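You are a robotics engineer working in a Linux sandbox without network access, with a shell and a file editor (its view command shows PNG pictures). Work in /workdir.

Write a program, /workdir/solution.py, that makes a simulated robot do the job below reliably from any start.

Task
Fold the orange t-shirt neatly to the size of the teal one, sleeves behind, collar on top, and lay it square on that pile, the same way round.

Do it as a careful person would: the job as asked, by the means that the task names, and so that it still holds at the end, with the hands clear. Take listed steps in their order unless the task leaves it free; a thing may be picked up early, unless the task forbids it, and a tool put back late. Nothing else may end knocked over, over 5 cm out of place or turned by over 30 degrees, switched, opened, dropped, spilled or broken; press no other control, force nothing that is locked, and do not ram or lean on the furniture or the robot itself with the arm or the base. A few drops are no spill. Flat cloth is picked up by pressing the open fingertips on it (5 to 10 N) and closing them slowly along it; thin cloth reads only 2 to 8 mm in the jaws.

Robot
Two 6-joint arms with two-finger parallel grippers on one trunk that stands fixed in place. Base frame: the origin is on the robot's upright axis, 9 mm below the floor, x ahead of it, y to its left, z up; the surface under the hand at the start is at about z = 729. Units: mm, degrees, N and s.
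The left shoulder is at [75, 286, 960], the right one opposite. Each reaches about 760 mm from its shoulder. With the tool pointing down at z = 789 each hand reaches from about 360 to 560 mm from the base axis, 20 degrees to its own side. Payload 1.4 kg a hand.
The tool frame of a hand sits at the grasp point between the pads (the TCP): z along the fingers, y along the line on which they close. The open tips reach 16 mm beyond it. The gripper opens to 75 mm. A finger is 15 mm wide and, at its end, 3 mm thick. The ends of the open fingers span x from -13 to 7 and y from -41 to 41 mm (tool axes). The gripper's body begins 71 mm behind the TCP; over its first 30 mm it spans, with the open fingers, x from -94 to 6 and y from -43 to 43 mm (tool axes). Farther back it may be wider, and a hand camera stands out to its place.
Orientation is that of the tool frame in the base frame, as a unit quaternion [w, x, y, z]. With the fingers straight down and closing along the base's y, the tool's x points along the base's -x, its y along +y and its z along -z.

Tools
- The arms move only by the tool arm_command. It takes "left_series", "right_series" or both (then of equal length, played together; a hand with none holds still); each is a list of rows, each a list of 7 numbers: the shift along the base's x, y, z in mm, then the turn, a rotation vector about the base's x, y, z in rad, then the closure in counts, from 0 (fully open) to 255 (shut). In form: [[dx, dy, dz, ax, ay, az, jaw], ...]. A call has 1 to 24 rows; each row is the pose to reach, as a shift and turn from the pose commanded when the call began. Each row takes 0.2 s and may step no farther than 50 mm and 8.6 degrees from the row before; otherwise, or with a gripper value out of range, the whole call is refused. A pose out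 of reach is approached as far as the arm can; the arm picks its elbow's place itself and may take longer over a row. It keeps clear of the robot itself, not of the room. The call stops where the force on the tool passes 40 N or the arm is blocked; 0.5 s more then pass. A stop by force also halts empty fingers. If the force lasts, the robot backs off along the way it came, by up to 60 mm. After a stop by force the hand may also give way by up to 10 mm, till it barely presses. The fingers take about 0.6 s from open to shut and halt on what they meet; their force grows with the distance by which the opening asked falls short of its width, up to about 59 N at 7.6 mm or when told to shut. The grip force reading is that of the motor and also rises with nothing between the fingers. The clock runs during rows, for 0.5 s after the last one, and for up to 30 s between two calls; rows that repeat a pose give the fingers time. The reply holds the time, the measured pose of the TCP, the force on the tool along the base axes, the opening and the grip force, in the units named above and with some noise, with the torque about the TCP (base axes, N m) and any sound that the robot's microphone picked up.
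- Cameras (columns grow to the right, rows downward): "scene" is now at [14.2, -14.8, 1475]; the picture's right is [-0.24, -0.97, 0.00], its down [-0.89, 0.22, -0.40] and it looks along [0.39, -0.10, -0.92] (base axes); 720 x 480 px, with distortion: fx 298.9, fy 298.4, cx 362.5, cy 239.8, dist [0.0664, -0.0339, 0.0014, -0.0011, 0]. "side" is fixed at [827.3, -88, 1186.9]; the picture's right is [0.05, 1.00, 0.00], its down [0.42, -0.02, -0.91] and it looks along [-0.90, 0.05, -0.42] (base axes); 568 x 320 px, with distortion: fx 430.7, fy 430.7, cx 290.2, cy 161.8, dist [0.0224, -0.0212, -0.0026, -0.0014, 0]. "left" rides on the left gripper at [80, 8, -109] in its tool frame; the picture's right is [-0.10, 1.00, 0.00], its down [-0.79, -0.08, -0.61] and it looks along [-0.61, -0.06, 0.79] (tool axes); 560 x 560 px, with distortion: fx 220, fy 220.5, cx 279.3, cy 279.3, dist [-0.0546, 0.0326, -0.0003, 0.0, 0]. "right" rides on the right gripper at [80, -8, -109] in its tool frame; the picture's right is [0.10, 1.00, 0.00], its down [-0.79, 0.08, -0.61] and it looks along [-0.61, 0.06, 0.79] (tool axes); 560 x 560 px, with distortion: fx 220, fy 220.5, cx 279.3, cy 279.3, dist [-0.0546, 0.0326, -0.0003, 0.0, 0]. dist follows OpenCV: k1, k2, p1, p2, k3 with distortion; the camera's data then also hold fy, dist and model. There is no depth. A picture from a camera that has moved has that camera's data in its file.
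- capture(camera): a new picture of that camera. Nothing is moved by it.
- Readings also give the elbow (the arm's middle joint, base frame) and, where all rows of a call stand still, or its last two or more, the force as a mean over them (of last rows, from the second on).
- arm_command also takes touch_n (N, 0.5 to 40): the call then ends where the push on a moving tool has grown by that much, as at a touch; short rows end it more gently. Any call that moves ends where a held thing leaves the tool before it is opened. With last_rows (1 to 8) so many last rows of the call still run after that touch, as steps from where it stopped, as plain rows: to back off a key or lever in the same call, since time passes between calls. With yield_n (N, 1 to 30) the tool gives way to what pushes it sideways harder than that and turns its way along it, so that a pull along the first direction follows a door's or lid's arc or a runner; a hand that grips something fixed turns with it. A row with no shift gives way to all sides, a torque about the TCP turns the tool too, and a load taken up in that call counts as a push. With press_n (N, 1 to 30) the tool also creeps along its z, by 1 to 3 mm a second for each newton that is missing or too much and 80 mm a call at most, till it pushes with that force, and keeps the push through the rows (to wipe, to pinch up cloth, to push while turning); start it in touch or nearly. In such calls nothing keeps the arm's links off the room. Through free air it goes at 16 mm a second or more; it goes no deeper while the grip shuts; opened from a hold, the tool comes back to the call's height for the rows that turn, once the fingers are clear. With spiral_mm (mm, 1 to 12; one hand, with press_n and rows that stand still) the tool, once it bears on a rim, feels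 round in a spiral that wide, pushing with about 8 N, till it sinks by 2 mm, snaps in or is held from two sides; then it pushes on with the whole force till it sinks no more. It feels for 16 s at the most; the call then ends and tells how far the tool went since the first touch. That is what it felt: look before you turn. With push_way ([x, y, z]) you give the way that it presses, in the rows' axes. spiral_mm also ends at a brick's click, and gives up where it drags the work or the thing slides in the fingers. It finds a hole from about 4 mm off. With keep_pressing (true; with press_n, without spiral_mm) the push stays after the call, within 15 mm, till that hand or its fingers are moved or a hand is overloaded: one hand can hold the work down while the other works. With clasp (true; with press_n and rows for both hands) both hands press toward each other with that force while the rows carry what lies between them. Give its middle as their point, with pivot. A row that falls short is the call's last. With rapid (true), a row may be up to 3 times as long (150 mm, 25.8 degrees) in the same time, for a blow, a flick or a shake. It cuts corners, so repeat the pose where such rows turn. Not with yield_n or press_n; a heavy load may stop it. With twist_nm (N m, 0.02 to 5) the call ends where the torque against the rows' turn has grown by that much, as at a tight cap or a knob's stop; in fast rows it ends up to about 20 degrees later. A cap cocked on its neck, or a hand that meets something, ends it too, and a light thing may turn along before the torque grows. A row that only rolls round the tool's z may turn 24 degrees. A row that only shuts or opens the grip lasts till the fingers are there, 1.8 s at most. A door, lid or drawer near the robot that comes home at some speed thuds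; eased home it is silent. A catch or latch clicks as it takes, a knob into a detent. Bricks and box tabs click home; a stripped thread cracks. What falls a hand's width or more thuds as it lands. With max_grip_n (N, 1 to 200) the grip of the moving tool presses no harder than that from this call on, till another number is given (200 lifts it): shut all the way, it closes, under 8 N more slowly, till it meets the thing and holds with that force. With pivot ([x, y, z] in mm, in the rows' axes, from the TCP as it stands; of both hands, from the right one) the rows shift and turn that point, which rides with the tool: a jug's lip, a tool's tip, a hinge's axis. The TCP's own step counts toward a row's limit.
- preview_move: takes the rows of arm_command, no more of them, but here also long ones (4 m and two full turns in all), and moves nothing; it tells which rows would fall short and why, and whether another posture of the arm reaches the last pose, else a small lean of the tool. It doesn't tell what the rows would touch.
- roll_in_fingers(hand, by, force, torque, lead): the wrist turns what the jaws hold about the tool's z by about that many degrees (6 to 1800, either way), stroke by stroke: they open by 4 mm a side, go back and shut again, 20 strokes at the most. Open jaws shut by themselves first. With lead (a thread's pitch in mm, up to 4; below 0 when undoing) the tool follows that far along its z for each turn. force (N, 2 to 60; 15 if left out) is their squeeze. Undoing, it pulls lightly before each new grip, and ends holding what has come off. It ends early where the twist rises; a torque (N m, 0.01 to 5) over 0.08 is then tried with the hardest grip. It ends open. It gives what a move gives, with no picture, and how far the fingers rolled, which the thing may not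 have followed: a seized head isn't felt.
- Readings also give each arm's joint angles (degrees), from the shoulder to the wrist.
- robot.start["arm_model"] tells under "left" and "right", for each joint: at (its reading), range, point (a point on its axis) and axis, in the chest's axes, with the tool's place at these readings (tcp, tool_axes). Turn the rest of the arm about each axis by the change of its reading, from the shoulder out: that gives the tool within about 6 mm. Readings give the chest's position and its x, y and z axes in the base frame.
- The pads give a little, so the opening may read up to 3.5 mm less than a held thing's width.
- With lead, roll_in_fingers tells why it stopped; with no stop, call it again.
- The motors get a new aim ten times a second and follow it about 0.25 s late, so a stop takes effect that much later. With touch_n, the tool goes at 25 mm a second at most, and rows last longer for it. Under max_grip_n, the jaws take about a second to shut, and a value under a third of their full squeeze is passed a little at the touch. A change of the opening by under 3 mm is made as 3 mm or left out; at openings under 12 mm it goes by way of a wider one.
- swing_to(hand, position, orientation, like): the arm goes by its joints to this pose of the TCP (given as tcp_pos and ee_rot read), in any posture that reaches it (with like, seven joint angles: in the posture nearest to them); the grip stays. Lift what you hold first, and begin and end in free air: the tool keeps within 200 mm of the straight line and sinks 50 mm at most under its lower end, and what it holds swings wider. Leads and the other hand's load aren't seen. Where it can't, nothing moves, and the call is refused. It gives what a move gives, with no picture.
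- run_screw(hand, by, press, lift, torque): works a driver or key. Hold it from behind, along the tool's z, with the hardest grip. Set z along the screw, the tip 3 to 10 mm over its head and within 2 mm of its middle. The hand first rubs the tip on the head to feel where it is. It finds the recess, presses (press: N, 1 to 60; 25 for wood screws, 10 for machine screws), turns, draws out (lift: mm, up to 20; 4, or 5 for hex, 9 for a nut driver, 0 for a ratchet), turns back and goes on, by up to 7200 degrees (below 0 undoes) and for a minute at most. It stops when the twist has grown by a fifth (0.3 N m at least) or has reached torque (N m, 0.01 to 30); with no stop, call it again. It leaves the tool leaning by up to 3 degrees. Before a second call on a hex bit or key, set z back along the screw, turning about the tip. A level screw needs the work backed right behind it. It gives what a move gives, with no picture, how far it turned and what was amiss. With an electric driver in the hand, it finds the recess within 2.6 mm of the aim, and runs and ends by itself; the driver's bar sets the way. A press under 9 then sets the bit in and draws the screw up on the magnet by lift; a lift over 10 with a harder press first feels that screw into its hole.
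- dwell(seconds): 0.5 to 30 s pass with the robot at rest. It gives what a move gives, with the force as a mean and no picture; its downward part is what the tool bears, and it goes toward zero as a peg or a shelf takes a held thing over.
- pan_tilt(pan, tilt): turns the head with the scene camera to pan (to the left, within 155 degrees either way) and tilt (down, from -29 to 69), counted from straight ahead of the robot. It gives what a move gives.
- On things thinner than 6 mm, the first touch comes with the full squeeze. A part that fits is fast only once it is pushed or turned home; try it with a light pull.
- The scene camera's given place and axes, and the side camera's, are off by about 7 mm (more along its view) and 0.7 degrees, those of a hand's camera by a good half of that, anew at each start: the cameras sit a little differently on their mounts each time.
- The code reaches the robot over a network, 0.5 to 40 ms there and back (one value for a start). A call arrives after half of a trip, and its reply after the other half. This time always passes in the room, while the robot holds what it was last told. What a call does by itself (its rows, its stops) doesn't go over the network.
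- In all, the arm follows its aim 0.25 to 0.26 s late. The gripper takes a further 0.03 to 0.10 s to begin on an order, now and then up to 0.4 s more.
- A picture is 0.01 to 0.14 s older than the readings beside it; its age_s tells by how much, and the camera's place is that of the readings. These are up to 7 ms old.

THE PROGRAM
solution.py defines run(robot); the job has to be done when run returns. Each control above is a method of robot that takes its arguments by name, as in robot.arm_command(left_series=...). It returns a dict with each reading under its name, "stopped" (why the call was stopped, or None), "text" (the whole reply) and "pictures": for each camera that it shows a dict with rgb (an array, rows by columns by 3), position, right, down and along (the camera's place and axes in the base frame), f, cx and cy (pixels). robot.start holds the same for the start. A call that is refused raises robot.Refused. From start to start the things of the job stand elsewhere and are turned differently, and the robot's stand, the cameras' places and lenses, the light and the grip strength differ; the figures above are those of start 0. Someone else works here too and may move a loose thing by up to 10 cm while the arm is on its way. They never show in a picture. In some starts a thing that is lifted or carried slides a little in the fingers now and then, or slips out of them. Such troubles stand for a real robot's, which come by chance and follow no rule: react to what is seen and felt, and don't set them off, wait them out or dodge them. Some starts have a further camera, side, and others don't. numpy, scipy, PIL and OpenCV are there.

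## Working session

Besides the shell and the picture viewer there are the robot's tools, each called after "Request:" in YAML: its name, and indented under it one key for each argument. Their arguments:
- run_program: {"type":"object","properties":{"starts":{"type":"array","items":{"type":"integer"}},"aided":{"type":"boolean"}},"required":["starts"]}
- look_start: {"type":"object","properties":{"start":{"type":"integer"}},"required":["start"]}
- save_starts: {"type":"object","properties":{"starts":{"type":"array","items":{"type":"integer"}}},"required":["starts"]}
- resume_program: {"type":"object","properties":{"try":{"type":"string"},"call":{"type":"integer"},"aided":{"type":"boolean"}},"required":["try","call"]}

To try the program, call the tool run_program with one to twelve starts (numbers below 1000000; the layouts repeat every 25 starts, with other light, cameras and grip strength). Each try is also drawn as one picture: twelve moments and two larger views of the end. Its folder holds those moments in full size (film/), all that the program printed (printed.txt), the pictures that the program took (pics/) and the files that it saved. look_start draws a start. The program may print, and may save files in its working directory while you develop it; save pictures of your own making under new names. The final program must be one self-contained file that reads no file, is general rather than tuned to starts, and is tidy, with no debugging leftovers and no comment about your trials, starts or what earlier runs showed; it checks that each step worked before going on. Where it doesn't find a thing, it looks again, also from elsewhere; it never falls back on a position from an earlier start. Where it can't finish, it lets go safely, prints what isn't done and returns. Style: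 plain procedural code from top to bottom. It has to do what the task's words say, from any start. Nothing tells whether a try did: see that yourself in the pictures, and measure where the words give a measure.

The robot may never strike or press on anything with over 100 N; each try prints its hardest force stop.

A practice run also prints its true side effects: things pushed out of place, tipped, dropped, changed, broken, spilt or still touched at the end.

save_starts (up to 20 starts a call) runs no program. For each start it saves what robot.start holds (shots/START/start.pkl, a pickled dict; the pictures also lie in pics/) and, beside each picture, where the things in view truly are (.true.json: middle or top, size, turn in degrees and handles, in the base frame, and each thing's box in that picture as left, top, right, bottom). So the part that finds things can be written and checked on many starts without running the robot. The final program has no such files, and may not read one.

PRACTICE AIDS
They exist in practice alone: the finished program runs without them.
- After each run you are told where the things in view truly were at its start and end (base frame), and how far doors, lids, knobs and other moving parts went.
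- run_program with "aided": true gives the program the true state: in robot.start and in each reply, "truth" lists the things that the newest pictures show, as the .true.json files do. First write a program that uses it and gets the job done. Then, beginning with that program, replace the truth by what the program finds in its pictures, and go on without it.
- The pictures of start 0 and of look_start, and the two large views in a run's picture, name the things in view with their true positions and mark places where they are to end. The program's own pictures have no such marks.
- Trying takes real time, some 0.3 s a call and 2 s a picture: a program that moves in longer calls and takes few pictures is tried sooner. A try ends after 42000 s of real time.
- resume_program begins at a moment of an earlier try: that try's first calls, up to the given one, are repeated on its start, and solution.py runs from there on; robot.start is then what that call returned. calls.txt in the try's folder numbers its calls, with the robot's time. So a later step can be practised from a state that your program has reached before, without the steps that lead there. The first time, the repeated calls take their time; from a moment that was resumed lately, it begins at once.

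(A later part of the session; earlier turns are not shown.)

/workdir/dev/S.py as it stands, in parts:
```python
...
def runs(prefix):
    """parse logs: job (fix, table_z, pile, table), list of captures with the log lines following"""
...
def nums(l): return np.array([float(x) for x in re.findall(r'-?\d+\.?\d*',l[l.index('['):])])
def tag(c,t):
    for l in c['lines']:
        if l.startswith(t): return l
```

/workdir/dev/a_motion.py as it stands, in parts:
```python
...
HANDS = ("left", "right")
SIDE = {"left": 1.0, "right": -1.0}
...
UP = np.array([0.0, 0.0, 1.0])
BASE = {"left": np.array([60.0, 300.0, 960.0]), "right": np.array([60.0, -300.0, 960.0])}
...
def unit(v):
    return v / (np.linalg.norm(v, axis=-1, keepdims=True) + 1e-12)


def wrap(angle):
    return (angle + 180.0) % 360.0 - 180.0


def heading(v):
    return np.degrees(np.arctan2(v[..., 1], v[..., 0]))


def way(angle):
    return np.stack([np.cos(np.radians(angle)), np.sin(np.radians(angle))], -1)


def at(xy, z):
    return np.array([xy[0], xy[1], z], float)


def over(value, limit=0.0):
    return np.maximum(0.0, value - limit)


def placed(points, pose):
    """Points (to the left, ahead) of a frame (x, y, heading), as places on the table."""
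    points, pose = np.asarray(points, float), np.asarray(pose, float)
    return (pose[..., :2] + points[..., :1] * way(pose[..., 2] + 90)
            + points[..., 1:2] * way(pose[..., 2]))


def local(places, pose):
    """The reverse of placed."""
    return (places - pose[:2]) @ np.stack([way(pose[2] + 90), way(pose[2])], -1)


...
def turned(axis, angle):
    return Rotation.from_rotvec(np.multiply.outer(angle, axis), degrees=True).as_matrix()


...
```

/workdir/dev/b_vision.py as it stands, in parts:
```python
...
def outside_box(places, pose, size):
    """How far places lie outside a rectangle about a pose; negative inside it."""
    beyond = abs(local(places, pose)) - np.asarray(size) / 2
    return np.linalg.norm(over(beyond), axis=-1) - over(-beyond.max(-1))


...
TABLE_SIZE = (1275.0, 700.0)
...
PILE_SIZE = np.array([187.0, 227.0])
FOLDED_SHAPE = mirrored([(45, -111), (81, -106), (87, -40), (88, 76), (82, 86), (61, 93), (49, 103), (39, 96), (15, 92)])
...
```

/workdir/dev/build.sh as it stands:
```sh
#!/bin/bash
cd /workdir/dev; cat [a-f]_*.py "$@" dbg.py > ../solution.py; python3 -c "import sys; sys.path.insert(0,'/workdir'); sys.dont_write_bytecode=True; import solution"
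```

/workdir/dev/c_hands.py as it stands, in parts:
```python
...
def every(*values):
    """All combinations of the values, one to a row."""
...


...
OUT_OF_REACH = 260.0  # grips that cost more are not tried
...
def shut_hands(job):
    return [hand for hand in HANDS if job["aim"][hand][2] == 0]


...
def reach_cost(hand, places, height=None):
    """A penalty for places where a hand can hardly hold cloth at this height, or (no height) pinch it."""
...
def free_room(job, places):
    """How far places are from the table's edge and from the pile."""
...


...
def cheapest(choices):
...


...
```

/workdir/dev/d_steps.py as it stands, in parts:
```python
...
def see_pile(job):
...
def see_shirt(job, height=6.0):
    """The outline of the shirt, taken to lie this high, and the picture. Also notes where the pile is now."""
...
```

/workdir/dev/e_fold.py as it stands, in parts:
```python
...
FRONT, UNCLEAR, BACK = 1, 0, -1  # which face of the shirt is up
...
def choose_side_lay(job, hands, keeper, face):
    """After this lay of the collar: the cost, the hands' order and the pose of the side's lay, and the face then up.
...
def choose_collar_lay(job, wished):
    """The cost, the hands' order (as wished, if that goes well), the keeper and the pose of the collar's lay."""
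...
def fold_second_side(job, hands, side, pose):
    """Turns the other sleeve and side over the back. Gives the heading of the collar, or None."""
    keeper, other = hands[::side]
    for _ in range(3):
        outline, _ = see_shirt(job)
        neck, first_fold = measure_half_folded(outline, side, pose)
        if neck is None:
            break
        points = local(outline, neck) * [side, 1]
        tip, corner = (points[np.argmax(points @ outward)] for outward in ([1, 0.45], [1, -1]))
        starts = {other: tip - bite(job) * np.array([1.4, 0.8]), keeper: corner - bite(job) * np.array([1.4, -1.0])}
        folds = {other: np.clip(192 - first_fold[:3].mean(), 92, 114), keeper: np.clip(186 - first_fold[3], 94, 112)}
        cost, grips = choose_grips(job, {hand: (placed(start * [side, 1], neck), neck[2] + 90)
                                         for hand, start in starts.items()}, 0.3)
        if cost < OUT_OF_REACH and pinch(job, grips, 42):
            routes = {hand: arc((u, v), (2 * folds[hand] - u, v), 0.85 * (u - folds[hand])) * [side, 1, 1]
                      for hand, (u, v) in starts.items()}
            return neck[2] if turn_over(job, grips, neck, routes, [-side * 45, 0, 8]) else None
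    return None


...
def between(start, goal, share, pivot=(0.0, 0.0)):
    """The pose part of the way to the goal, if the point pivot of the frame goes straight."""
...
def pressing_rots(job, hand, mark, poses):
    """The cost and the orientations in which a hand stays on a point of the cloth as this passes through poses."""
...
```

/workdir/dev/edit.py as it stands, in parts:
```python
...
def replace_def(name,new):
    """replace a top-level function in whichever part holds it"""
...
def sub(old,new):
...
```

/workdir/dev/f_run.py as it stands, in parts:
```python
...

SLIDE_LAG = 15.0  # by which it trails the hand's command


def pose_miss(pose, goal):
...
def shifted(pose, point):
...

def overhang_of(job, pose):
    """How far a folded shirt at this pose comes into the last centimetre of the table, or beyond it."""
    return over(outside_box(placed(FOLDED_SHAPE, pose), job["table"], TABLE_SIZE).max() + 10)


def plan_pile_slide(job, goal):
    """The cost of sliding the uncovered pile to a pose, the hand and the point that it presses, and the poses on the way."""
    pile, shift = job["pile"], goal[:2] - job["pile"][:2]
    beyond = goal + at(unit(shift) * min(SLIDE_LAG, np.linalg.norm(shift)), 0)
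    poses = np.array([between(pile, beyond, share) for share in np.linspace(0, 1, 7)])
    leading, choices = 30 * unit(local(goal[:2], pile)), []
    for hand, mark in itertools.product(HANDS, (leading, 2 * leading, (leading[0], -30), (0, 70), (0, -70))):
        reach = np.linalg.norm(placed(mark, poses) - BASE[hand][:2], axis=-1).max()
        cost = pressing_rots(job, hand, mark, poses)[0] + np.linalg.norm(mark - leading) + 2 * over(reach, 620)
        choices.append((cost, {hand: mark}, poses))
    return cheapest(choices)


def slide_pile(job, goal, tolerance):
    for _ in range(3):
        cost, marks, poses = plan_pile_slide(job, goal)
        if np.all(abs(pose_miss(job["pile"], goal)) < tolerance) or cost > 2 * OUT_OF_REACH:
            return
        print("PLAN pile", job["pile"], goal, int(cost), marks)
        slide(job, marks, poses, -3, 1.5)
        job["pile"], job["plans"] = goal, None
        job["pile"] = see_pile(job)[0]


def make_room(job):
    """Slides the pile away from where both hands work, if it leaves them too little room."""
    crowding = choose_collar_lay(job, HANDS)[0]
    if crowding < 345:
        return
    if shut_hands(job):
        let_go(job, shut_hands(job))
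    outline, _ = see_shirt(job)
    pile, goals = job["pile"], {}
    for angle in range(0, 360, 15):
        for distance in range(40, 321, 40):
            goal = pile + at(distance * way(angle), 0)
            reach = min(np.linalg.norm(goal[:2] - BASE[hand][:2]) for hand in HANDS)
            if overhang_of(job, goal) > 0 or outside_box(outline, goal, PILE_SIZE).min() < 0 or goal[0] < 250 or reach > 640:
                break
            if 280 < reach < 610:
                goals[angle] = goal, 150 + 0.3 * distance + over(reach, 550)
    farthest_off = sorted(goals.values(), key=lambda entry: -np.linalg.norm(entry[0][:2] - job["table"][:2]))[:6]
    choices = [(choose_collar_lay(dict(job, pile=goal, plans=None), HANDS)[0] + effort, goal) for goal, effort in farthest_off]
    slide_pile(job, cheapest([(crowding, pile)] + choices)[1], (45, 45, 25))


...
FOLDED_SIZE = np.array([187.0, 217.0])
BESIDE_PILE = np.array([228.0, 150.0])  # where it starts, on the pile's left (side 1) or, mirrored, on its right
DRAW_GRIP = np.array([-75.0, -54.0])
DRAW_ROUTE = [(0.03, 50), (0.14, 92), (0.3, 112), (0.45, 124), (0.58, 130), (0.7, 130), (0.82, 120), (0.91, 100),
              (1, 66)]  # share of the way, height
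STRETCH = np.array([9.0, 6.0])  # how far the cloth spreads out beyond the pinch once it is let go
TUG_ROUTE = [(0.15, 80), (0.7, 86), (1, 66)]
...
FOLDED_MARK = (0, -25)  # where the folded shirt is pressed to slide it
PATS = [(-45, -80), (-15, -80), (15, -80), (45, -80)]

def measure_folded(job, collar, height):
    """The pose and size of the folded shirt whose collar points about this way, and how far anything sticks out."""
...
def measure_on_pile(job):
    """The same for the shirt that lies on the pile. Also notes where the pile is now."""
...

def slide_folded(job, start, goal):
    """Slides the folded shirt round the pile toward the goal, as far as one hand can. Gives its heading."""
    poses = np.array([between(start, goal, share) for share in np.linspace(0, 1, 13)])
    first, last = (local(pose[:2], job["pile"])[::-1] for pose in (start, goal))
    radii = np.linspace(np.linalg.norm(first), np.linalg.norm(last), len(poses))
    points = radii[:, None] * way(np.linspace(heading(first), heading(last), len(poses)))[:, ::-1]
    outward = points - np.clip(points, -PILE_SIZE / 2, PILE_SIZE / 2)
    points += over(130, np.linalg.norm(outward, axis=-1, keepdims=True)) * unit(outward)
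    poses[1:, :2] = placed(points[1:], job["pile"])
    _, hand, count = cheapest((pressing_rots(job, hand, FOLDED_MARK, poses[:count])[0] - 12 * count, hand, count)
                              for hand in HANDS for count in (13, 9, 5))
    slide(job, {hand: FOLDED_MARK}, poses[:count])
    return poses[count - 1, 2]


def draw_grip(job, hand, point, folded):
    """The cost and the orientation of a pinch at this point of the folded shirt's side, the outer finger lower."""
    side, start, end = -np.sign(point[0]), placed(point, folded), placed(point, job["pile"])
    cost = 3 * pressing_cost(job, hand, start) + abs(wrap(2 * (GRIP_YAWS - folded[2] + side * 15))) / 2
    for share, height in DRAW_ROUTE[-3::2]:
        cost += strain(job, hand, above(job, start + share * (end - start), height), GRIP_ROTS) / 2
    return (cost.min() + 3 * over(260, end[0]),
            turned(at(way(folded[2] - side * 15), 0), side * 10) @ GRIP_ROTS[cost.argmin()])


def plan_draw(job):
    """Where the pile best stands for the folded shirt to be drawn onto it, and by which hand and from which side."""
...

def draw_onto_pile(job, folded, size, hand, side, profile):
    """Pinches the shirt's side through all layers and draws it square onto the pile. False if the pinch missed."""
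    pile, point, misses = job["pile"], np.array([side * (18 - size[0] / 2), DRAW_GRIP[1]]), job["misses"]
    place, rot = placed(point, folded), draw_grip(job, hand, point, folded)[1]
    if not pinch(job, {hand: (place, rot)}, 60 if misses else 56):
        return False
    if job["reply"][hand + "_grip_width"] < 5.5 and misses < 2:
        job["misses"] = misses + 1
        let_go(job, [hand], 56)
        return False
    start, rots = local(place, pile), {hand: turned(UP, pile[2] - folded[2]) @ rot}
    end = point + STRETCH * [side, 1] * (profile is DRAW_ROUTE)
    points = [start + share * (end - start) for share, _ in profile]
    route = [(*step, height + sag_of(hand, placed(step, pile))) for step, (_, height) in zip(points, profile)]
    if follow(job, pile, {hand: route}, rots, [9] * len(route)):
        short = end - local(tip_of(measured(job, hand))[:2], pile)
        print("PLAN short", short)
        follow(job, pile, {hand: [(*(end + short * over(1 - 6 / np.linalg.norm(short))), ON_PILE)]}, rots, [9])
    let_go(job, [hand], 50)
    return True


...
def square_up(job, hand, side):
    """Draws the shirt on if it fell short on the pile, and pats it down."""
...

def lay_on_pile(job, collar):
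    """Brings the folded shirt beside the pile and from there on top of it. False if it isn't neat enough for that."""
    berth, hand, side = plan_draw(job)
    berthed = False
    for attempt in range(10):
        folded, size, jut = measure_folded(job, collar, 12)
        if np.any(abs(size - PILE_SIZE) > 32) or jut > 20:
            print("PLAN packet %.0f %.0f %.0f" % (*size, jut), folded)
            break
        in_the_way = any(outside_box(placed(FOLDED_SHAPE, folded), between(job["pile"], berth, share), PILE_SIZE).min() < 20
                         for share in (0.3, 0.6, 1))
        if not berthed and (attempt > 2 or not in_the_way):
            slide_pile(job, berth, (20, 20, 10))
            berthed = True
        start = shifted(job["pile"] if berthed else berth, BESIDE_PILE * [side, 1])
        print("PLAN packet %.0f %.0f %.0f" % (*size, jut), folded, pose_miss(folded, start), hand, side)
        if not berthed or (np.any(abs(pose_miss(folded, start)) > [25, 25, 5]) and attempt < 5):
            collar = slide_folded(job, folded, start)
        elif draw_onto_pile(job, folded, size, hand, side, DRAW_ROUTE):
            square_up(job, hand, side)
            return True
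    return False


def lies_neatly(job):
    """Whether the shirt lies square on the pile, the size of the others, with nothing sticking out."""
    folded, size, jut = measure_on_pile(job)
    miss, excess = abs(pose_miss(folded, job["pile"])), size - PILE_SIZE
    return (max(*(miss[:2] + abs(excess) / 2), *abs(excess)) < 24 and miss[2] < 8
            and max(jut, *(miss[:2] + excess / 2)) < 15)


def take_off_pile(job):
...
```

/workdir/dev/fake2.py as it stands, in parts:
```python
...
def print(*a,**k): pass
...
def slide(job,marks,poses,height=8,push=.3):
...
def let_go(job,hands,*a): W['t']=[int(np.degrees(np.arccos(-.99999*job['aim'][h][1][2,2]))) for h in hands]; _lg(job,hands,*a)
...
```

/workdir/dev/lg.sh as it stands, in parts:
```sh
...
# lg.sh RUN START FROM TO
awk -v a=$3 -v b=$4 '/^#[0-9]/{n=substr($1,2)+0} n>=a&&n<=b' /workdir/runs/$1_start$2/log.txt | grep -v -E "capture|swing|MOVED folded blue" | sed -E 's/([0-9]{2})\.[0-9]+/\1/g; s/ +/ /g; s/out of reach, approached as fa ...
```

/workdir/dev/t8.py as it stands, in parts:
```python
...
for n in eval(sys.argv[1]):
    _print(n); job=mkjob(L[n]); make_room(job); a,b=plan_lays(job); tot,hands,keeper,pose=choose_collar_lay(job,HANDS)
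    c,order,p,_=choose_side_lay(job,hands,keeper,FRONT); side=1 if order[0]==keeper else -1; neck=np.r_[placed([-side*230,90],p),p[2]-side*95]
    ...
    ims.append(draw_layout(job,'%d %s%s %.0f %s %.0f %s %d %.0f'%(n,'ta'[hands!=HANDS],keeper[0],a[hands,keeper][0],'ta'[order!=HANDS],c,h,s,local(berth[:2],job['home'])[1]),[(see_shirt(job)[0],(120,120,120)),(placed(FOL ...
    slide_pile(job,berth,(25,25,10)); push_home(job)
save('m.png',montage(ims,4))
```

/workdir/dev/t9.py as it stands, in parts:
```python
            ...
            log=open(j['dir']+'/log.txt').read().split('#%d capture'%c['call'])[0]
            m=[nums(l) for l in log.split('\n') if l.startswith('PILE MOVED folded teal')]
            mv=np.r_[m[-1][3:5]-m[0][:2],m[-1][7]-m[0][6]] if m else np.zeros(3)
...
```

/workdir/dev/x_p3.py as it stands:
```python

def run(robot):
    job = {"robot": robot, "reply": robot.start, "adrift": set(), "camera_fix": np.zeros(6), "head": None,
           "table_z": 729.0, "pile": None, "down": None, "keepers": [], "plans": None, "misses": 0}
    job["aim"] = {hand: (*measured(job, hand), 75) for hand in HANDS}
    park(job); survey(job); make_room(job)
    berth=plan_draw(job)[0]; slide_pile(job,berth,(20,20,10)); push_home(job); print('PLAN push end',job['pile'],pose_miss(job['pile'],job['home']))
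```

View /workdir/tmp/m.png

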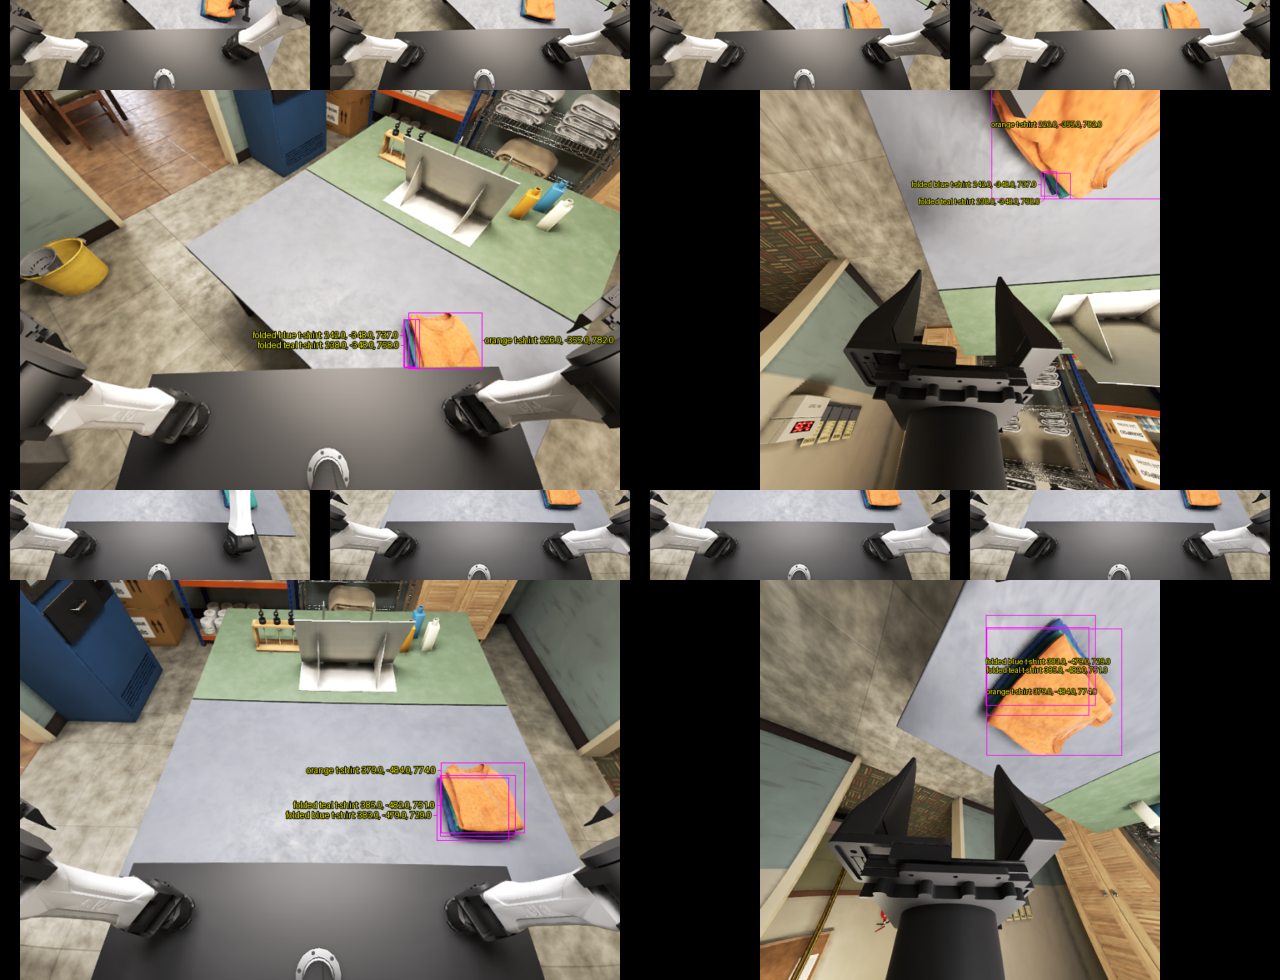

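```bash
cd /workdir/dev && grep -h "!!\|PLAN collar\|PLAN S1\|PLAN neck\|<< pinch\|lay_collar" ../runs/070_start416/log.txt | sed 's/out of reach, approached as far as the arm can//' | cut -c1-260; python3 pl.py 070 collar,neck,S1 6 "[416,420]" 250
```

```text
<< pinch l [329. 221.] yaw-10 lean15 r [445.  76.] yaw25 lean15 True
<< pinch l [373. 435.] yaw45 lean0 r [379. 157.] yaw-60 lean-15 True
PLAN collar 56 w84 m0.22 [500.08  68.46 174.44] [ 14.48 -43.73] [360. 100. 170.] right
<< lay_collar (('right', 'left'), 'right', array([360., 100., 170.]), -1)
PLAN neck 45 w95 [501.05  65.86 170.97] [ 10.83 -44.86]
<< pinch l [437. -24.] yaw-10 lean5 True
#79 t115.7 arm_c n9 | l [431  -6 878] F[-6  5 -3] w3.7 | r [ 618 -148  889] F[ 5  0 -1] w3.5 !! right hand : row 5 (row 5: the arm would meet the other arm; short by 12.0 mm and 7.0 degrees)
<< pinch r [558. -89.] yaw35 lean15 True
<< pinch l [528. 382.] yaw15 lean0 r [390. 120.] yaw-255 lean15 True
<< pinch l [634. 253.] yaw-245 lean-35 True
<< pinch r [334. 202.] yaw-55 lean-20 True
<< pinch l [305. 465.] yaw45 lean0 r [311. 193.] yaw-50 lean-10 True
PLAN collar 58 w81 m0.24 [503.33  71.84 174.34] [ 10.42 -46.33] [360. 100. 170.] right
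<< lay_collar (('right', 'left'), 'right', array([360., 100., 170.]), -1)
PLAN neck 51 w94 [500.69  50.23 167.65] [ 20.48 -47.28]
#161 t277.3 arm_c n3 | l [425 -36 838] F[2 0 0] w43.0 !! left hand : row 1 (row 1: the arm would meet the other arm; short by 12.0 mm and 0.0 degrees)
<< pinch l [432. -36.] yaw-10 lean5 False
PLAN neck 51 w94 [500.63  49.91 167.39] [ 20.36 -47.29]
<< pinch l [434. -37.] yaw-15 lean5 True
#175 t307.0 arm_c n1 | l [653 463 756] F[-6 -2  0] w33.6 | r [529 131 766] F[-4 -4  1] w33.8 !! right hand : row 1 (row 1: the arm can't take that pose from this posture; short by 0.0 mm and 6.0 degrees)
PLAN S1 22 [545.52 310.64  88.66] [71.19 52.74 39.95 12.16] [ 149.29 -306.75]
PLAN S1 20 [545.42 310.73  88.72] [71.44 54.74 40.08 12.11] [ 149.28 -306.74]
#182 t317.9 arm_c n3 | l [370 442 794] F[-1  1  2] w45.5 | r [536 138 815] F[-3 -2  1] w45.8 !! right hand : row 2 (row 2: the arm is stretched; short by 31.0 mm and 4.0 degrees)
<< pinch r [544. 147.] yaw50 lean40 l [366. 440.] yaw-95 lean-5 False
<< pinch r [545. 148.] yaw70 lean45 l [368. 437.] yaw-95 lean-5 True
<< pinch l [583. 101.] yaw-60 lean20 True
```

View /workdir/tmp/m.png

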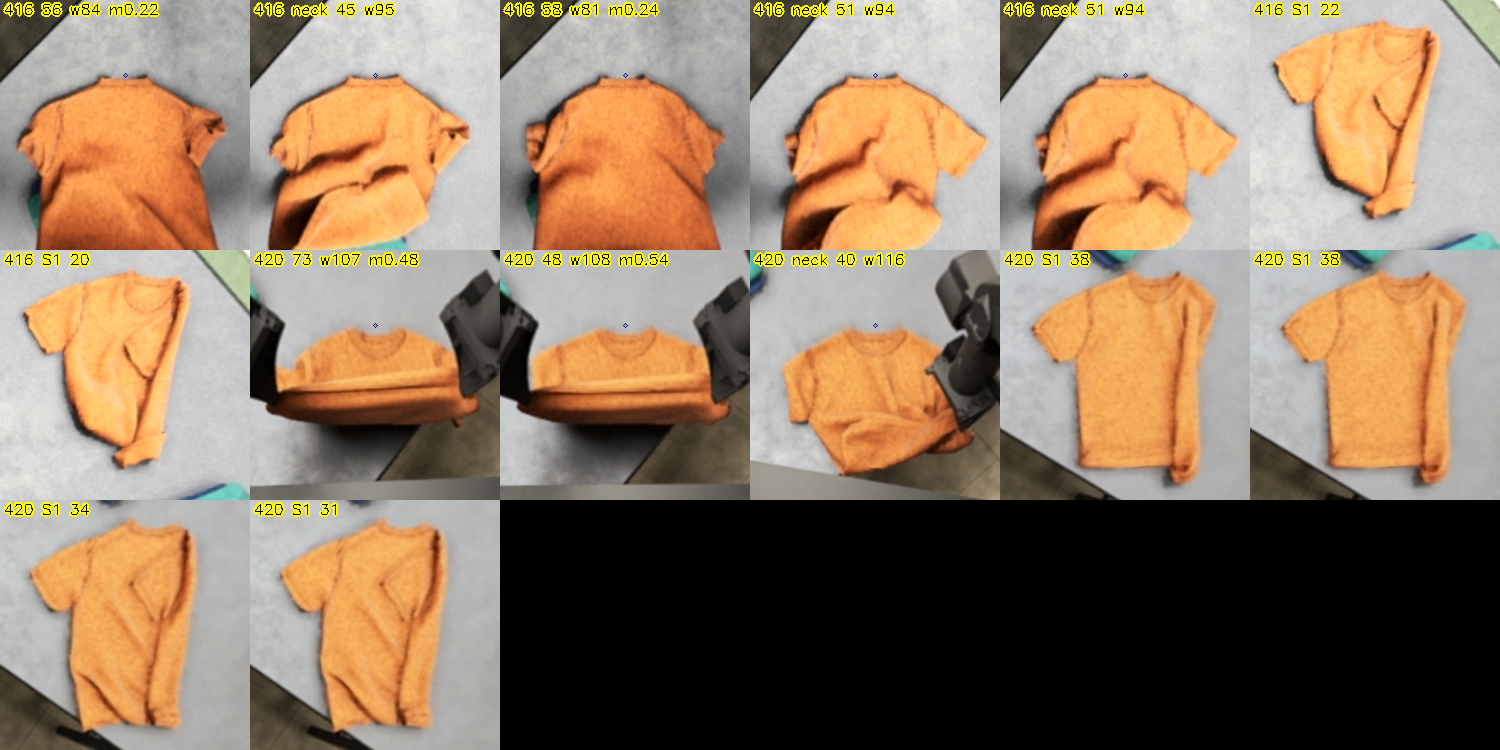

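```bash
cd /workdir/dev && cat > t17.py <<'E'
exec(open('S.py').read())
L=pickle.load(open('layouts.pkl','rb'))
n=int(sys.argv[1]); job=dict(L[n],home=L[n]['pile'],plans=None); print(n,job['pile'])
for hand,angs in (('right',range(-20,41,8)),('left',range(-16,60,12))):
  for a in angs:
    g=np.r_[BASE[hand][:2]+640*way(a),job['pile'][2]]
    if overhang_of(job,g)<15:
        j=dict(job,pile=g,plans=None); c,h,k,p=choose_collar_lay(j,HANDS); s=choose_side_lay(j,h,k,FRONT)
        print('  ',g[:2].astype(int),'oh%d'%overhang_of(job,g),int(c),'ta'[h!=HANDS],k[0],p.astype(int),'|',int(s[0]),'ta'[s[1]!=HANDS],s[2].astype(int))
E
export OMP_NUM_THREADS=1; nproc; for n in 16 19 20; do python3 t17.py $n > /tmp/o$n & done; wait; cat /tmp/o16 /tmp/o19 /tmp/o20
```

```text
1
16 [678.3 -25.9  20.2]
   [ 698 -344] oh0 47 t r [560  20   0] | 4 a [660 120 170]
   [ 698 -255] oh0 47 t r [560  20   0] | 4 a [660 120 170]
   [ 686 -166] oh0 113 t r [560 100   5] | 7 a [660 140 170]
   [661 -81] oh0 492 a r [ 360  160 -180] | 106 t [260 240  -5]
   [625   0] oh0 1004 a r [ 360  260 -180] | 225 t [260 280 -20]
   [577  76] oh0 1823 a r [ 340  320 -180] | 410 t [200 320 -15]
   [675 123] oh0 745 a r [340 100 175] | 169 t [240 240  -5]
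   [698 255] oh0 329 t r [560   0  -5] | 145 a [ 640   40 -150]
19 [715.3 158.6  33.5]
   [625   0] oh0 1199 a r [ 380  240 -180] | 348 t [280 360 -20]
   [577  76] oh0 1842 a r [ 340  320 -180] | 576 t [300 400 -40]
   [675 123] oh0 1437 a r [ 340  300 -180] | 348 t [280 360 -20]
   [698 255] oh0 1512 a r [ 380  200 -180] | 463 t [260 380 -15]
   [693 389] oh0 1180 t r [600 100   5] | 605 a [ 620  300 -180]
   [661 518] oh0 721 t r [600 120   0] | 246 a [720 140 170]
   [602 639] oh14 509 t r [600 120   0] | 34 a [660 240 170]
20 [658.1  77.9  35. ]
   [ 686 -166] oh0 99 t r [560 100   5] | 7 a [660 140 170]
   [661 -81] oh0 440 t r [540 180   5] | 27 a [660 240 170]
   [625   0] oh0 905 a r [ 340  220 -180] | 205 t [240 300 -10]
   [577  76] oh0 1658 a r [ 340  320 -180] | 391 t [220 320 -20]
   [675 123] oh0 787 a r [340 100 175] | 177 t [240 240 -10]
   [698 255] oh0 511 t r [560  20   0] | 331 a [ 640   80 -150]
```

```bash
cd /workdir/dev && python3 t15.py 064,070 > /tmp/d.txt; python3 - <<'E'
import re,numpy as np
np.set_printoptions(precision=2,suppress=True)
D=np.array([[float(x) for x in re.findall(r'-?\d+\.?\d*',l)] for l in open('/tmp/d.txt') if l[:3] not in('379','391')])
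# n w l mu mv ma side pred W L eu ev ea grip yaw lean
new=(D[:,0]>=400)*1.
X=np.c_[np.ones(len(D)),1-new,D[:,1]-185,D[:,2]-220,D[:,5]]
for name,y in (('rot',D[:,12]),('u',D[:,10]),('v',D[:,11]),('dW',D[:,8]-D[:,1])):
    b=np.linalg.lstsq(X,y,rcond=None)[0]; print(name,b,'sd',y.std().round(1),(y-X@b).std().round(1))
print(np.corrcoef(np.c_[D[:,12],D[:,8]-D[:,1],D[:,10],D[:,13],D[:,15],D[:,2]].T))
E
```

```text
rot [ 4.95  0.48 -0.15 -0.19 -0.87] sd 4.3 2.9
u [  2.13 -11.51   0.14  -0.1   -0.6 ] sd 8.8 7.3
v [-7.56  1.13 -0.02 -0.2   1.18] sd 6.7 6.4
dW [ 7.2   0.33 -0.57 -0.02 -0.45] sd 9.4 7.9
[[ 1.    0.46  0.43 -0.36  0.18 -0.58]
 [ 0.46  1.    0.44 -0.21  0.06  0.08]
 [ 0.43  0.44  1.   -0.21  0.57 -0.03]
 [-0.36 -0.21 -0.21  1.   -0.18  0.  ]
 [ 0.18  0.06  0.57 -0.18  1.   -0.04]
 [-0.58  0.08 -0.03  0.   -0.04  1.  ]]
```

```bash
cd /workdir/dev && python3 - <<'E'
exec(open('S.py').read())
n=0
for r in ['034','035','037','045','050','052','054','064','065','066','070']:
  for j in runs(r):
    n+=1; L=open(j['dir']+'/log.txt').read().split('\n'); first=None; ctx=''
    for k,l in enumerate(L):
        if l.startswith('>>'): ctx=l
        if l.startswith('PILE MOVED folded teal') and not any(w in ctx for w in('slide','push','draw_onto','pat')):
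            v=nums(l); d=np.linalg.norm(v[:2]-v[3:5])
            if d>25: print(r,j['n'],ctx,int(d),end=' | ')
    c=[c for c in j['caps'] if c['truth']]; s=j['steps']
    if s and c and s[0]['truth'] and np.linalg.norm(np.subtract(c[0]['truth'][1],s[0]['truth'][1]))>10: print('shirt moved',r,j['n'])
print(n)
E
grep -l -i "left the tool\|slipped\|leaves" ../runs/0[3-7]*/log.txt | wc -l; grep -h -o "!! stopped.\{0,90\}" ../runs/0[5-7]*/log.txt | sed -E 's/[0-9]+//g; s/left|right//g' | sort | uniq -c | sort -rn | head
```

```text
052 312 >> change_hands 29 | 114
4
      8 !! stopped in row  ( hand): the force on the tool passed its limit at  N (the readings are 
      3 !! stopped in row  ( hand): the force on the tool passed its limit at  N (the readings are fr
      2 !! stopped in row  ( hand): the held thing  the tool; the commanded pose is now the measure
      2 !! stopped in row  ( hand): the force on the tool passed its limit at  N (the readings are f
      1 !! stopped in row  ( hand): the arm was blocked (hand on something outside); the commanded pos
      1 !! stopped in row  ( hand): the arm was blocked (hand on something outside); the commanded po
```

```bash
cd /workdir/dev
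python3 - <<'E'
from edit import *
replace_def('overhang_of','''
def overhang_of(job, pose):
    """How far a folded shirt at this pose comes into the last centimetre of the table, or beyond it."""
    return over(outside_box(placed(FOLDED_SHAPE, pose), job["table"], TABLE_SIZE).max() + 10)


def off_track(job, places, goal):
    """How far places are from the ground that the pile crosses on its way to this pose."""
    return np.min([outside_box(places, pose, PILE_SIZE) for pose in np.linspace(job["pile"], goal, 9)], 0)
'''.replace("np.linspace(job[\"pile\"], goal, 9)","slide_poses(job[\"pile\"], goal, 7)"))
sub('''SLIDE_LAG = 15.0  # by which it trails the hand's command

''','''SLIDE_LAG, TURN_LAG = 10.0, 5.0  # by which a thing that is slid trails the hand's command

''')
sub('''def overhang_of(job, pose):''','''def slide_poses(start, goal, count):
    """Poses from the start to a little beyond the goal."""
    shift, turn = goal[:2] - start[:2], wrap(goal[2] - start[2])
    beyond = goal + at(unit(shift) * min(SLIDE_LAG, np.linalg.norm(shift)), np.clip(turn, -TURN_LAG, TURN_LAG))
    return np.array([between(start, beyond, share) for share in np.linspace(0, 1, count)])


def overhang_of(job, pose):''')
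replace_def('plan_pile_slide','''
def plan_pile_slide(job, poses):
    """The cost of sliding the uncovered pile through these poses, and the hand with the point that it presses."""
    leading, choices = 30 * unit(local(poses[-1, :2], poses[0])), []
    for hand, mark in itertools.product(HANDS, (leading, 2 * leading, (leading[0], -30), (0, 70), (0, -70))):
        reach = np.linalg.norm(placed(mark, poses) - BASE[hand][:2], axis=-1).max()
        cost = pressing_rots(job, hand, mark, poses)[0] + np.linalg.norm(mark - leading) + 2 * over(reach, 620)
        choices.append((cost, {hand: mark}))
    return cheapest(choices)
''')
replace_def('slide_pile','''
def slide_pile(job, goal, tolerance):
    """Slides the uncovered pile to a pose, pressing harder each time that it doesn't get there."""
    for depth in (8, 14, 20):
        poses = slide_poses(job["pile"], goal, 7)
        cost, marks = plan_pile_slide(job, poses)
        if np.all(abs(pose_miss(job["pile"], goal)) < tolerance) or cost > 2 * OUT_OF_REACH:
            return
        print("PLAN pile", job["pile"], goal, int(cost), marks)
        slide(job, marks, poses, -depth, 1.5)
        job["pile"], job["plans"] = goal, None
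        job["pile"] = see_pile(job)[0]
''')
replace_def('make_room','''
def make_room(job):
    """Slides the pile away from where both hands work, if it leaves them too little room."""
    crowding = choose_collar_lay(job, HANDS)[0]
    if crowding < 345:
        return
    if shut_hands(job):
        let_go(job, shut_hands(job))
    outline, _ = see_shirt(job)
    work = choose_collar_lay(dict(job, pile=np.zeros(3), plans=None), HANDS)[3][:2]
    goals = []
    for spot in every(np.arange(260, 661, 25), np.arange(-650, 651, 50)):
        goal, reach = at(spot, job["pile"][2]), min(np.linalg.norm(spot - BASE[hand][:2]) for hand in HANDS)
        if 280 < reach < 625 and overhang_of(job, goal) == 0 and off_track(job, outline, goal).min() > 0:
            effort = 150 + 0.3 * np.linalg.norm(spot - job["home"][:2]) + over(reach, 550)
            goals.append((effort + 2 * over(330, abs(spot - work)[1]), effort, goal))
    choices = [(choose_collar_lay(dict(job, pile=goal, plans=None), HANDS)[0] + effort, goal)
               for side in (1, -1) for _, effort, goal in
               sorted((entry for entry in goals if side * (entry[2][1] - work[1]) > 0), key=lambda entry: entry[0])[:3]]
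    slide_pile(job, cheapest([(crowding, job["pile"])] + choices)[1], (40, 40, 20))
''')
replace_def('slide_folded','''
def slide_folded(job, start, goal):
    """Slides the folded shirt round the pile toward the goal, as far as one hand can. Gives its heading."""
    poses = slide_poses(start, goal, 13)
    first, last = local(poses[[0, -1], :2], job["pile"])
    radii = np.linspace(np.linalg.norm(first), np.linalg.norm(last), len(poses))
    points = radii[:, None] * way(heading(first) + np.linspace(0, wrap(heading(last) - heading(first)), len(poses)))
    outward = points - np.clip(points, -PILE_SIZE / 2, PILE_SIZE / 2)
    points += over(125, np.linalg.norm(outward, axis=-1, keepdims=True)) * unit(outward)
    limit = np.divide(TABLE_SIZE, 2) - 110
    poses[1:, :2] = placed(np.clip(local(placed(points[1:], job["pile"]), job["table"]), -limit, limit), job["table"])
    _, hand, count = cheapest((pressing_rots(job, hand, FOLDED_MARK, poses[:count])[0] - 12 * count, hand, count)
                              for hand in HANDS for count in (13, 9, 5))
    slide(job, {hand: FOLDED_MARK}, poses[:count])
    return poses[count - 1, 2]


def waiting_pose(job, start, berth):
    """The pose nearest to this one at which the folded shirt is out of the pile's way to its berth."""
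    spots = every(np.arange(260, 701, 20), np.arange(-600, 601, 20))
    room = np.minimum(off_track(job, spots, berth) - 20, free_room(job, spots))
    cost = (np.linalg.norm(spots - start[:2], axis=-1) + 20 * over(150, room)
            + np.min([reach_cost(hand, spots) for hand in HANDS], 0))
    return at(spots[cost.argmin()], start[2])
''')
replace_def('lay_on_pile','''
def lay_on_pile(job, collar):
    """Brings the folded shirt beside the pile and from there on top of it. False if it isn't neat enough for that."""
    berth, hand, side = plan_draw(job)
    berthed = False
    for attempt in range(10):
        folded, size, jut = measure_folded(job, collar, 12)
        if np.any(abs(size - PILE_SIZE) > 30) or jut > 20:
            print("PLAN packet %.0f %.0f %.0f" % (*size, jut), folded)
            break
        if not berthed and off_track(job, placed(FOLDED_SHAPE, folded), berth).min() > 10:
            slide_pile(job, berth, (20, 20, 10))
            berthed = True
        start = shifted(job["pile"] if berthed else berth, BESIDE_PILE * [side, 1])
        print("PLAN packet %.0f %.0f %.0f" % (*size, jut), folded, pose_miss(folded, start), hand, side)
        if not berthed:
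            collar = slide_folded(job, folded, waiting_pose(job, start, berth))
        elif np.any(abs(pose_miss(folded, start)) / [25, 25, 6] > max(1, attempt / 3)):
            collar = slide_folded(job, folded, start)
        elif draw_onto_pile(job, folded, size, hand, side, DRAW_ROUTE):
            square_up(job, hand, side)
            return True
    return False
''')
sub('''np.array([side * (18 - size[0] / 2), DRAW_GRIP[1]]), job["misses"]''','''(DRAW_GRIP - (size - FOLDED_SIZE) / 2) * [side, 1], job["misses"]''')
sub("DRAW_GRIP = np.array([-75.0, -54.0])","DRAW_GRIP = np.array([-75.0, -50.0])")
sub('''    start, rots = local(place, pile), {hand: turned(UP, pile[2] - folded[2]) @ rot}
''','''    start, rots = local(place, pile), {hand: turned(UP, wrap(pile[2] - folded[2]) / 2 - 3 * side) @ rot}
''')
sub("STRETCH = np.array([9.0, 6.0])","STRETCH = np.array([8.0, 11.0])")
sub("PATS = [(-45, -80), (-15, -80), (15, -80), (45, -80)]","PATS = np.r_[every([-45, -15, 15, 45], [-74]), every([45, 15, -15, -45], [-92])]")
sub("np.clip(192 - first_fold[:3].mean(), 92, 114), keeper: np.clip(186 - first_fold[3], 94, 112)","np.clip(195 - first_fold[:3].mean(), 92, 116), keeper: np.clip(189 - first_fold[3], 94, 114)")
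replace_def('lies_neatly','''
def lies_neatly(job):
    """Whether the shirt lies square on the pile, the size of the others, with nothing sticking out."""
    folded, size, jut = measure_on_pile(job)
    miss, excess = abs(pose_miss(folded, job["pile"])), size - PILE_SIZE
    return (max(*(miss[:2] + abs(excess) / 2), *abs(excess)) < 22 and max(miss[:2] + excess / 2) < 18
            and miss[2] < 7 and jut < 15)
''')
E
python3 t8.py "[16,19,20,12]"
```

```text
16
   PLAN pile [678.3 -25.9  20.2] [ 610.  -250.    20.2] 63 {'right': (0, -70)}
   PLAN pile [ 610.  -250.    20.2] [490.6 -95.   20.2] 1 {'right': array([28.6, -9. ])}
   PLAN push [490.6 -95.   20.2] [   0. -200.    0.] 1 right
19
   PLAN pile [715.3 158.6  33.5] [581.9  70.4  33.5] 65 {'left': (0, -70)}
   PLAN push [581.9  70.4  33.5] [  -0. -160.    0.] 9 left
20
   PLAN pile [658.1  77.9  35. ] [535. 400.  35.] 11 {'left': array([29.1,  7.3])}
   PLAN pile [535. 400.  35.] [494.3 -36.9  35. ] 7 {'left': array([-22.9, -19.4])}
   PLAN push [494.3 -36.9  35. ] [  -0. -200.    0.] 0 right
12
   PLAN pile [470.6 -74.8 -22.6] [ 485.  -350.   -22.6] 0 {'right': array([-27.,  13.])}
   PLAN pile [ 485.  -350.   -22.6] [470.6 -74.8 -22.6] 0 {'right': array([ 27., -13.])}
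```

View /workdir/tmp/m.png

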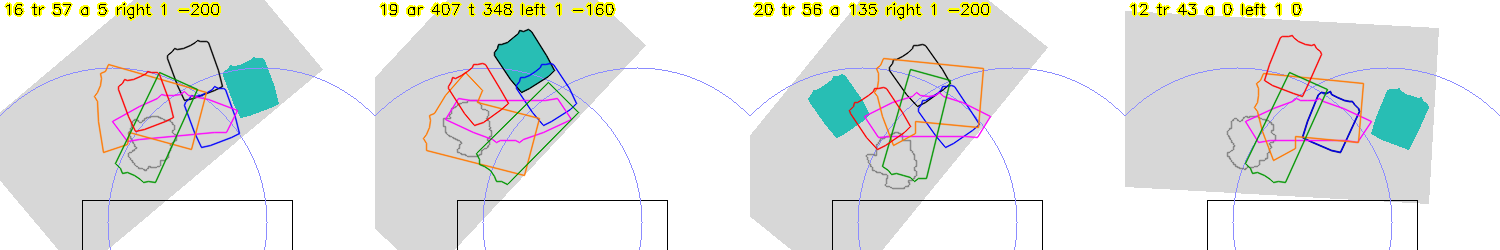

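```bash
cd /workdir/dev && python3 - <<'E'
from edit import *
sub("off_track(job, outline, goal).min() > 0:","off_track(job, outline, goal).min() > -50:")
sub('''            effort = 150 + 0.3 * np.linalg.norm(spot - job["home"][:2]) + over(reach, 550)
''','''            effort = (150 + 0.3 * np.linalg.norm(spot - job["home"][:2]) + over(reach, 570)
                      + over(400, np.linalg.norm(spot - job["table"][:2])) + 3 * over(-off_track(job, outline, goal).min()))
''')
E
python3 t8.py "[16,19,20,12]" | grep -v push; ./build.sh x_res.py x_p3.py
```

```text
16
   PLAN pile [678.3 -25.9  20.2] [ 635.  -250.    20.2] 67 {'right': (0, -70)}
   PLAN pile [ 635.  -250.    20.2] [490.6 -95.   20.2] 2 {'right': array([ 27.7, -11.6])}
19
   PLAN pile [715.3 158.6  33.5] [560.  650.   33.5] 70 {'left': (np.float64(28.84691468586838), -30)}
   PLAN pile [560.  650.   33.5] [581.9  70.4  33.5] 10 {'left': array([-25.6, -15.6])}
20
   PLAN pile [658.1  77.9  35. ] [310. 600.  35.] 7 {'left': array([30. ,  0.7])}
   PLAN pile [310. 600.  35.] [494.3 -36.9  35. ] 7 {'left': array([-28.4,  -9.7])}
12
   PLAN pile [470.6 -74.8 -22.6] [ 485.  -350.   -22.6] 0 {'right': array([-27.,  13.])}
   PLAN pile [ 485.  -350.   -22.6] [470.6 -74.8 -22.6] 0 {'right': array([ 27., -13.])}
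```

```bash
cd /workdir/dev && python3 - <<'E'
exec(open('S.py').read())
L=pickle.load(open('layouts.pkl','rb'))
job=dict(L[20],home=L[20]['pile'],plans=None)
for g in [(635,-150),(660,-150),(660,-175),(660,-200),(685,-200),(610,-125)]:
    g=at(g,35); j=dict(job,pile=g,plans=None); c,h,k,p=choose_collar_lay(j,HANDS)
    print(g,int(overhang_of(job,g)),int(c),p,plan_pile_slide(job,slide_poses(job['pile'],g,7)),int(np.linalg.norm(g[:2]-BASE['right'][:2])))
E
```

```text
[ 635. -150.   35.] 0 191 [560. 140.  10.] (np.float64(104.27663087096502), {'right': (0, -70)}) 594
[ 660. -150.   35.] 0 158 [560. 120.   5.] (np.float64(109.47053106578254), {'right': (0, -70)}) 618
[ 660. -175.   35.] 0 102 [560. 100.   5.] (np.float64(108.94590224238314), {'right': (0, -70)}) 612
[ 660. -200.   35.] 15 76 [560.  80.   5.] (np.float64(108.13999246772025), {'right': (0, -70)}) 608
[ 685. -200.   35.] 0 65 [560.  60.   5.] (np.float64(114.02330753818921), {'right': (0, -70)}) 632
[ 610. -125.   35.] 0 384 [540. 160.   5.] (np.float64(97.80629520105325), {'right': (0, -70)}) 577
```

```bash
cd /workdir/dev && python3 - <<'E'
from edit import *
replace_def('make_room','''
def make_room(job):
    """Slides the pile away from where both hands work, if it leaves them too little room."""
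    crowding = choose_collar_lay(job, HANDS)[0]
    if crowding < 345:
        return
    if shut_hands(job):
        let_go(job, shut_hands(job))
    outline, _ = see_shirt(job)
    work = choose_collar_lay(dict(job, pile=np.zeros(3), plans=None), HANDS)[3]
    choices = [(crowding, job["pile"])]
    for hand in HANDS:
        goals = []
        for spot in every(np.arange(260, 686, 25), SIDE[hand] * np.arange(100, 651, 25)):
            goal, reach = at(spot, job["pile"][2]), np.linalg.norm(spot - BASE[hand][:2])
            brush = over(-off_track(job, outline[::4], goal).min())
            if 280 < reach < 625 and overhang_of(job, goal) == 0 and brush < 50:
                effort = 100 + np.linalg.norm(spot - job["home"][:2]) / 2 + over(reach, 570) + 3 * brush
                goals.append((effort + 2 * over(330, abs(spot[1] - work[1])), effort, goal))
        choices += [(choose_collar_lay(dict(job, pile=goal, plans=None), HANDS)[0] + effort, goal)
                    for _, effort, goal in sorted(goals, key=lambda entry: entry[0])[:9:3]]
    slide_pile(job, cheapest(choices)[1], (30, 30, 20))
''')
E
python3 t8.py "[16,19,20,12]" | grep -v push; ./build.sh x_res.py x_p3.py
```

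```text
16
   PLAN pile [678.3 -25.9  20.2] [ 610.  -250.    20.2] 63 {'right': (0, -70)}
   PLAN pile [ 610.  -250.    20.2] [490.6 -95.   20.2] 1 {'right': array([28.6, -9. ])}
19
   PLAN pile [715.3 158.6  33.5] [635.  500.   33.5] 77 {'left': (np.float64(28.14793415779597), -30)}
   PLAN pile [635.  500.   33.5] [581.9  70.4  33.5] 13 {'left': array([-22.8, -19.5])}
20
   PLAN pile [658.1  77.9  35. ] [ 660. -175.   35.] 108 {'right': (0, -70)}
   PLAN pile [ 660. -175.   35.] [494.3 -36.9  35. ] 6 {'right': array([29. , -7.8])}
12
   PLAN pile [470.6 -74.8 -22.6] [ 460.  -350.   -22.6] 0 {'right': array([-28.1,  10.5])}
   PLAN pile [ 460.  -350.   -22.6] [470.6 -74.8 -22.6] 0 {'right': array([ 28.1, -10.5])}
```

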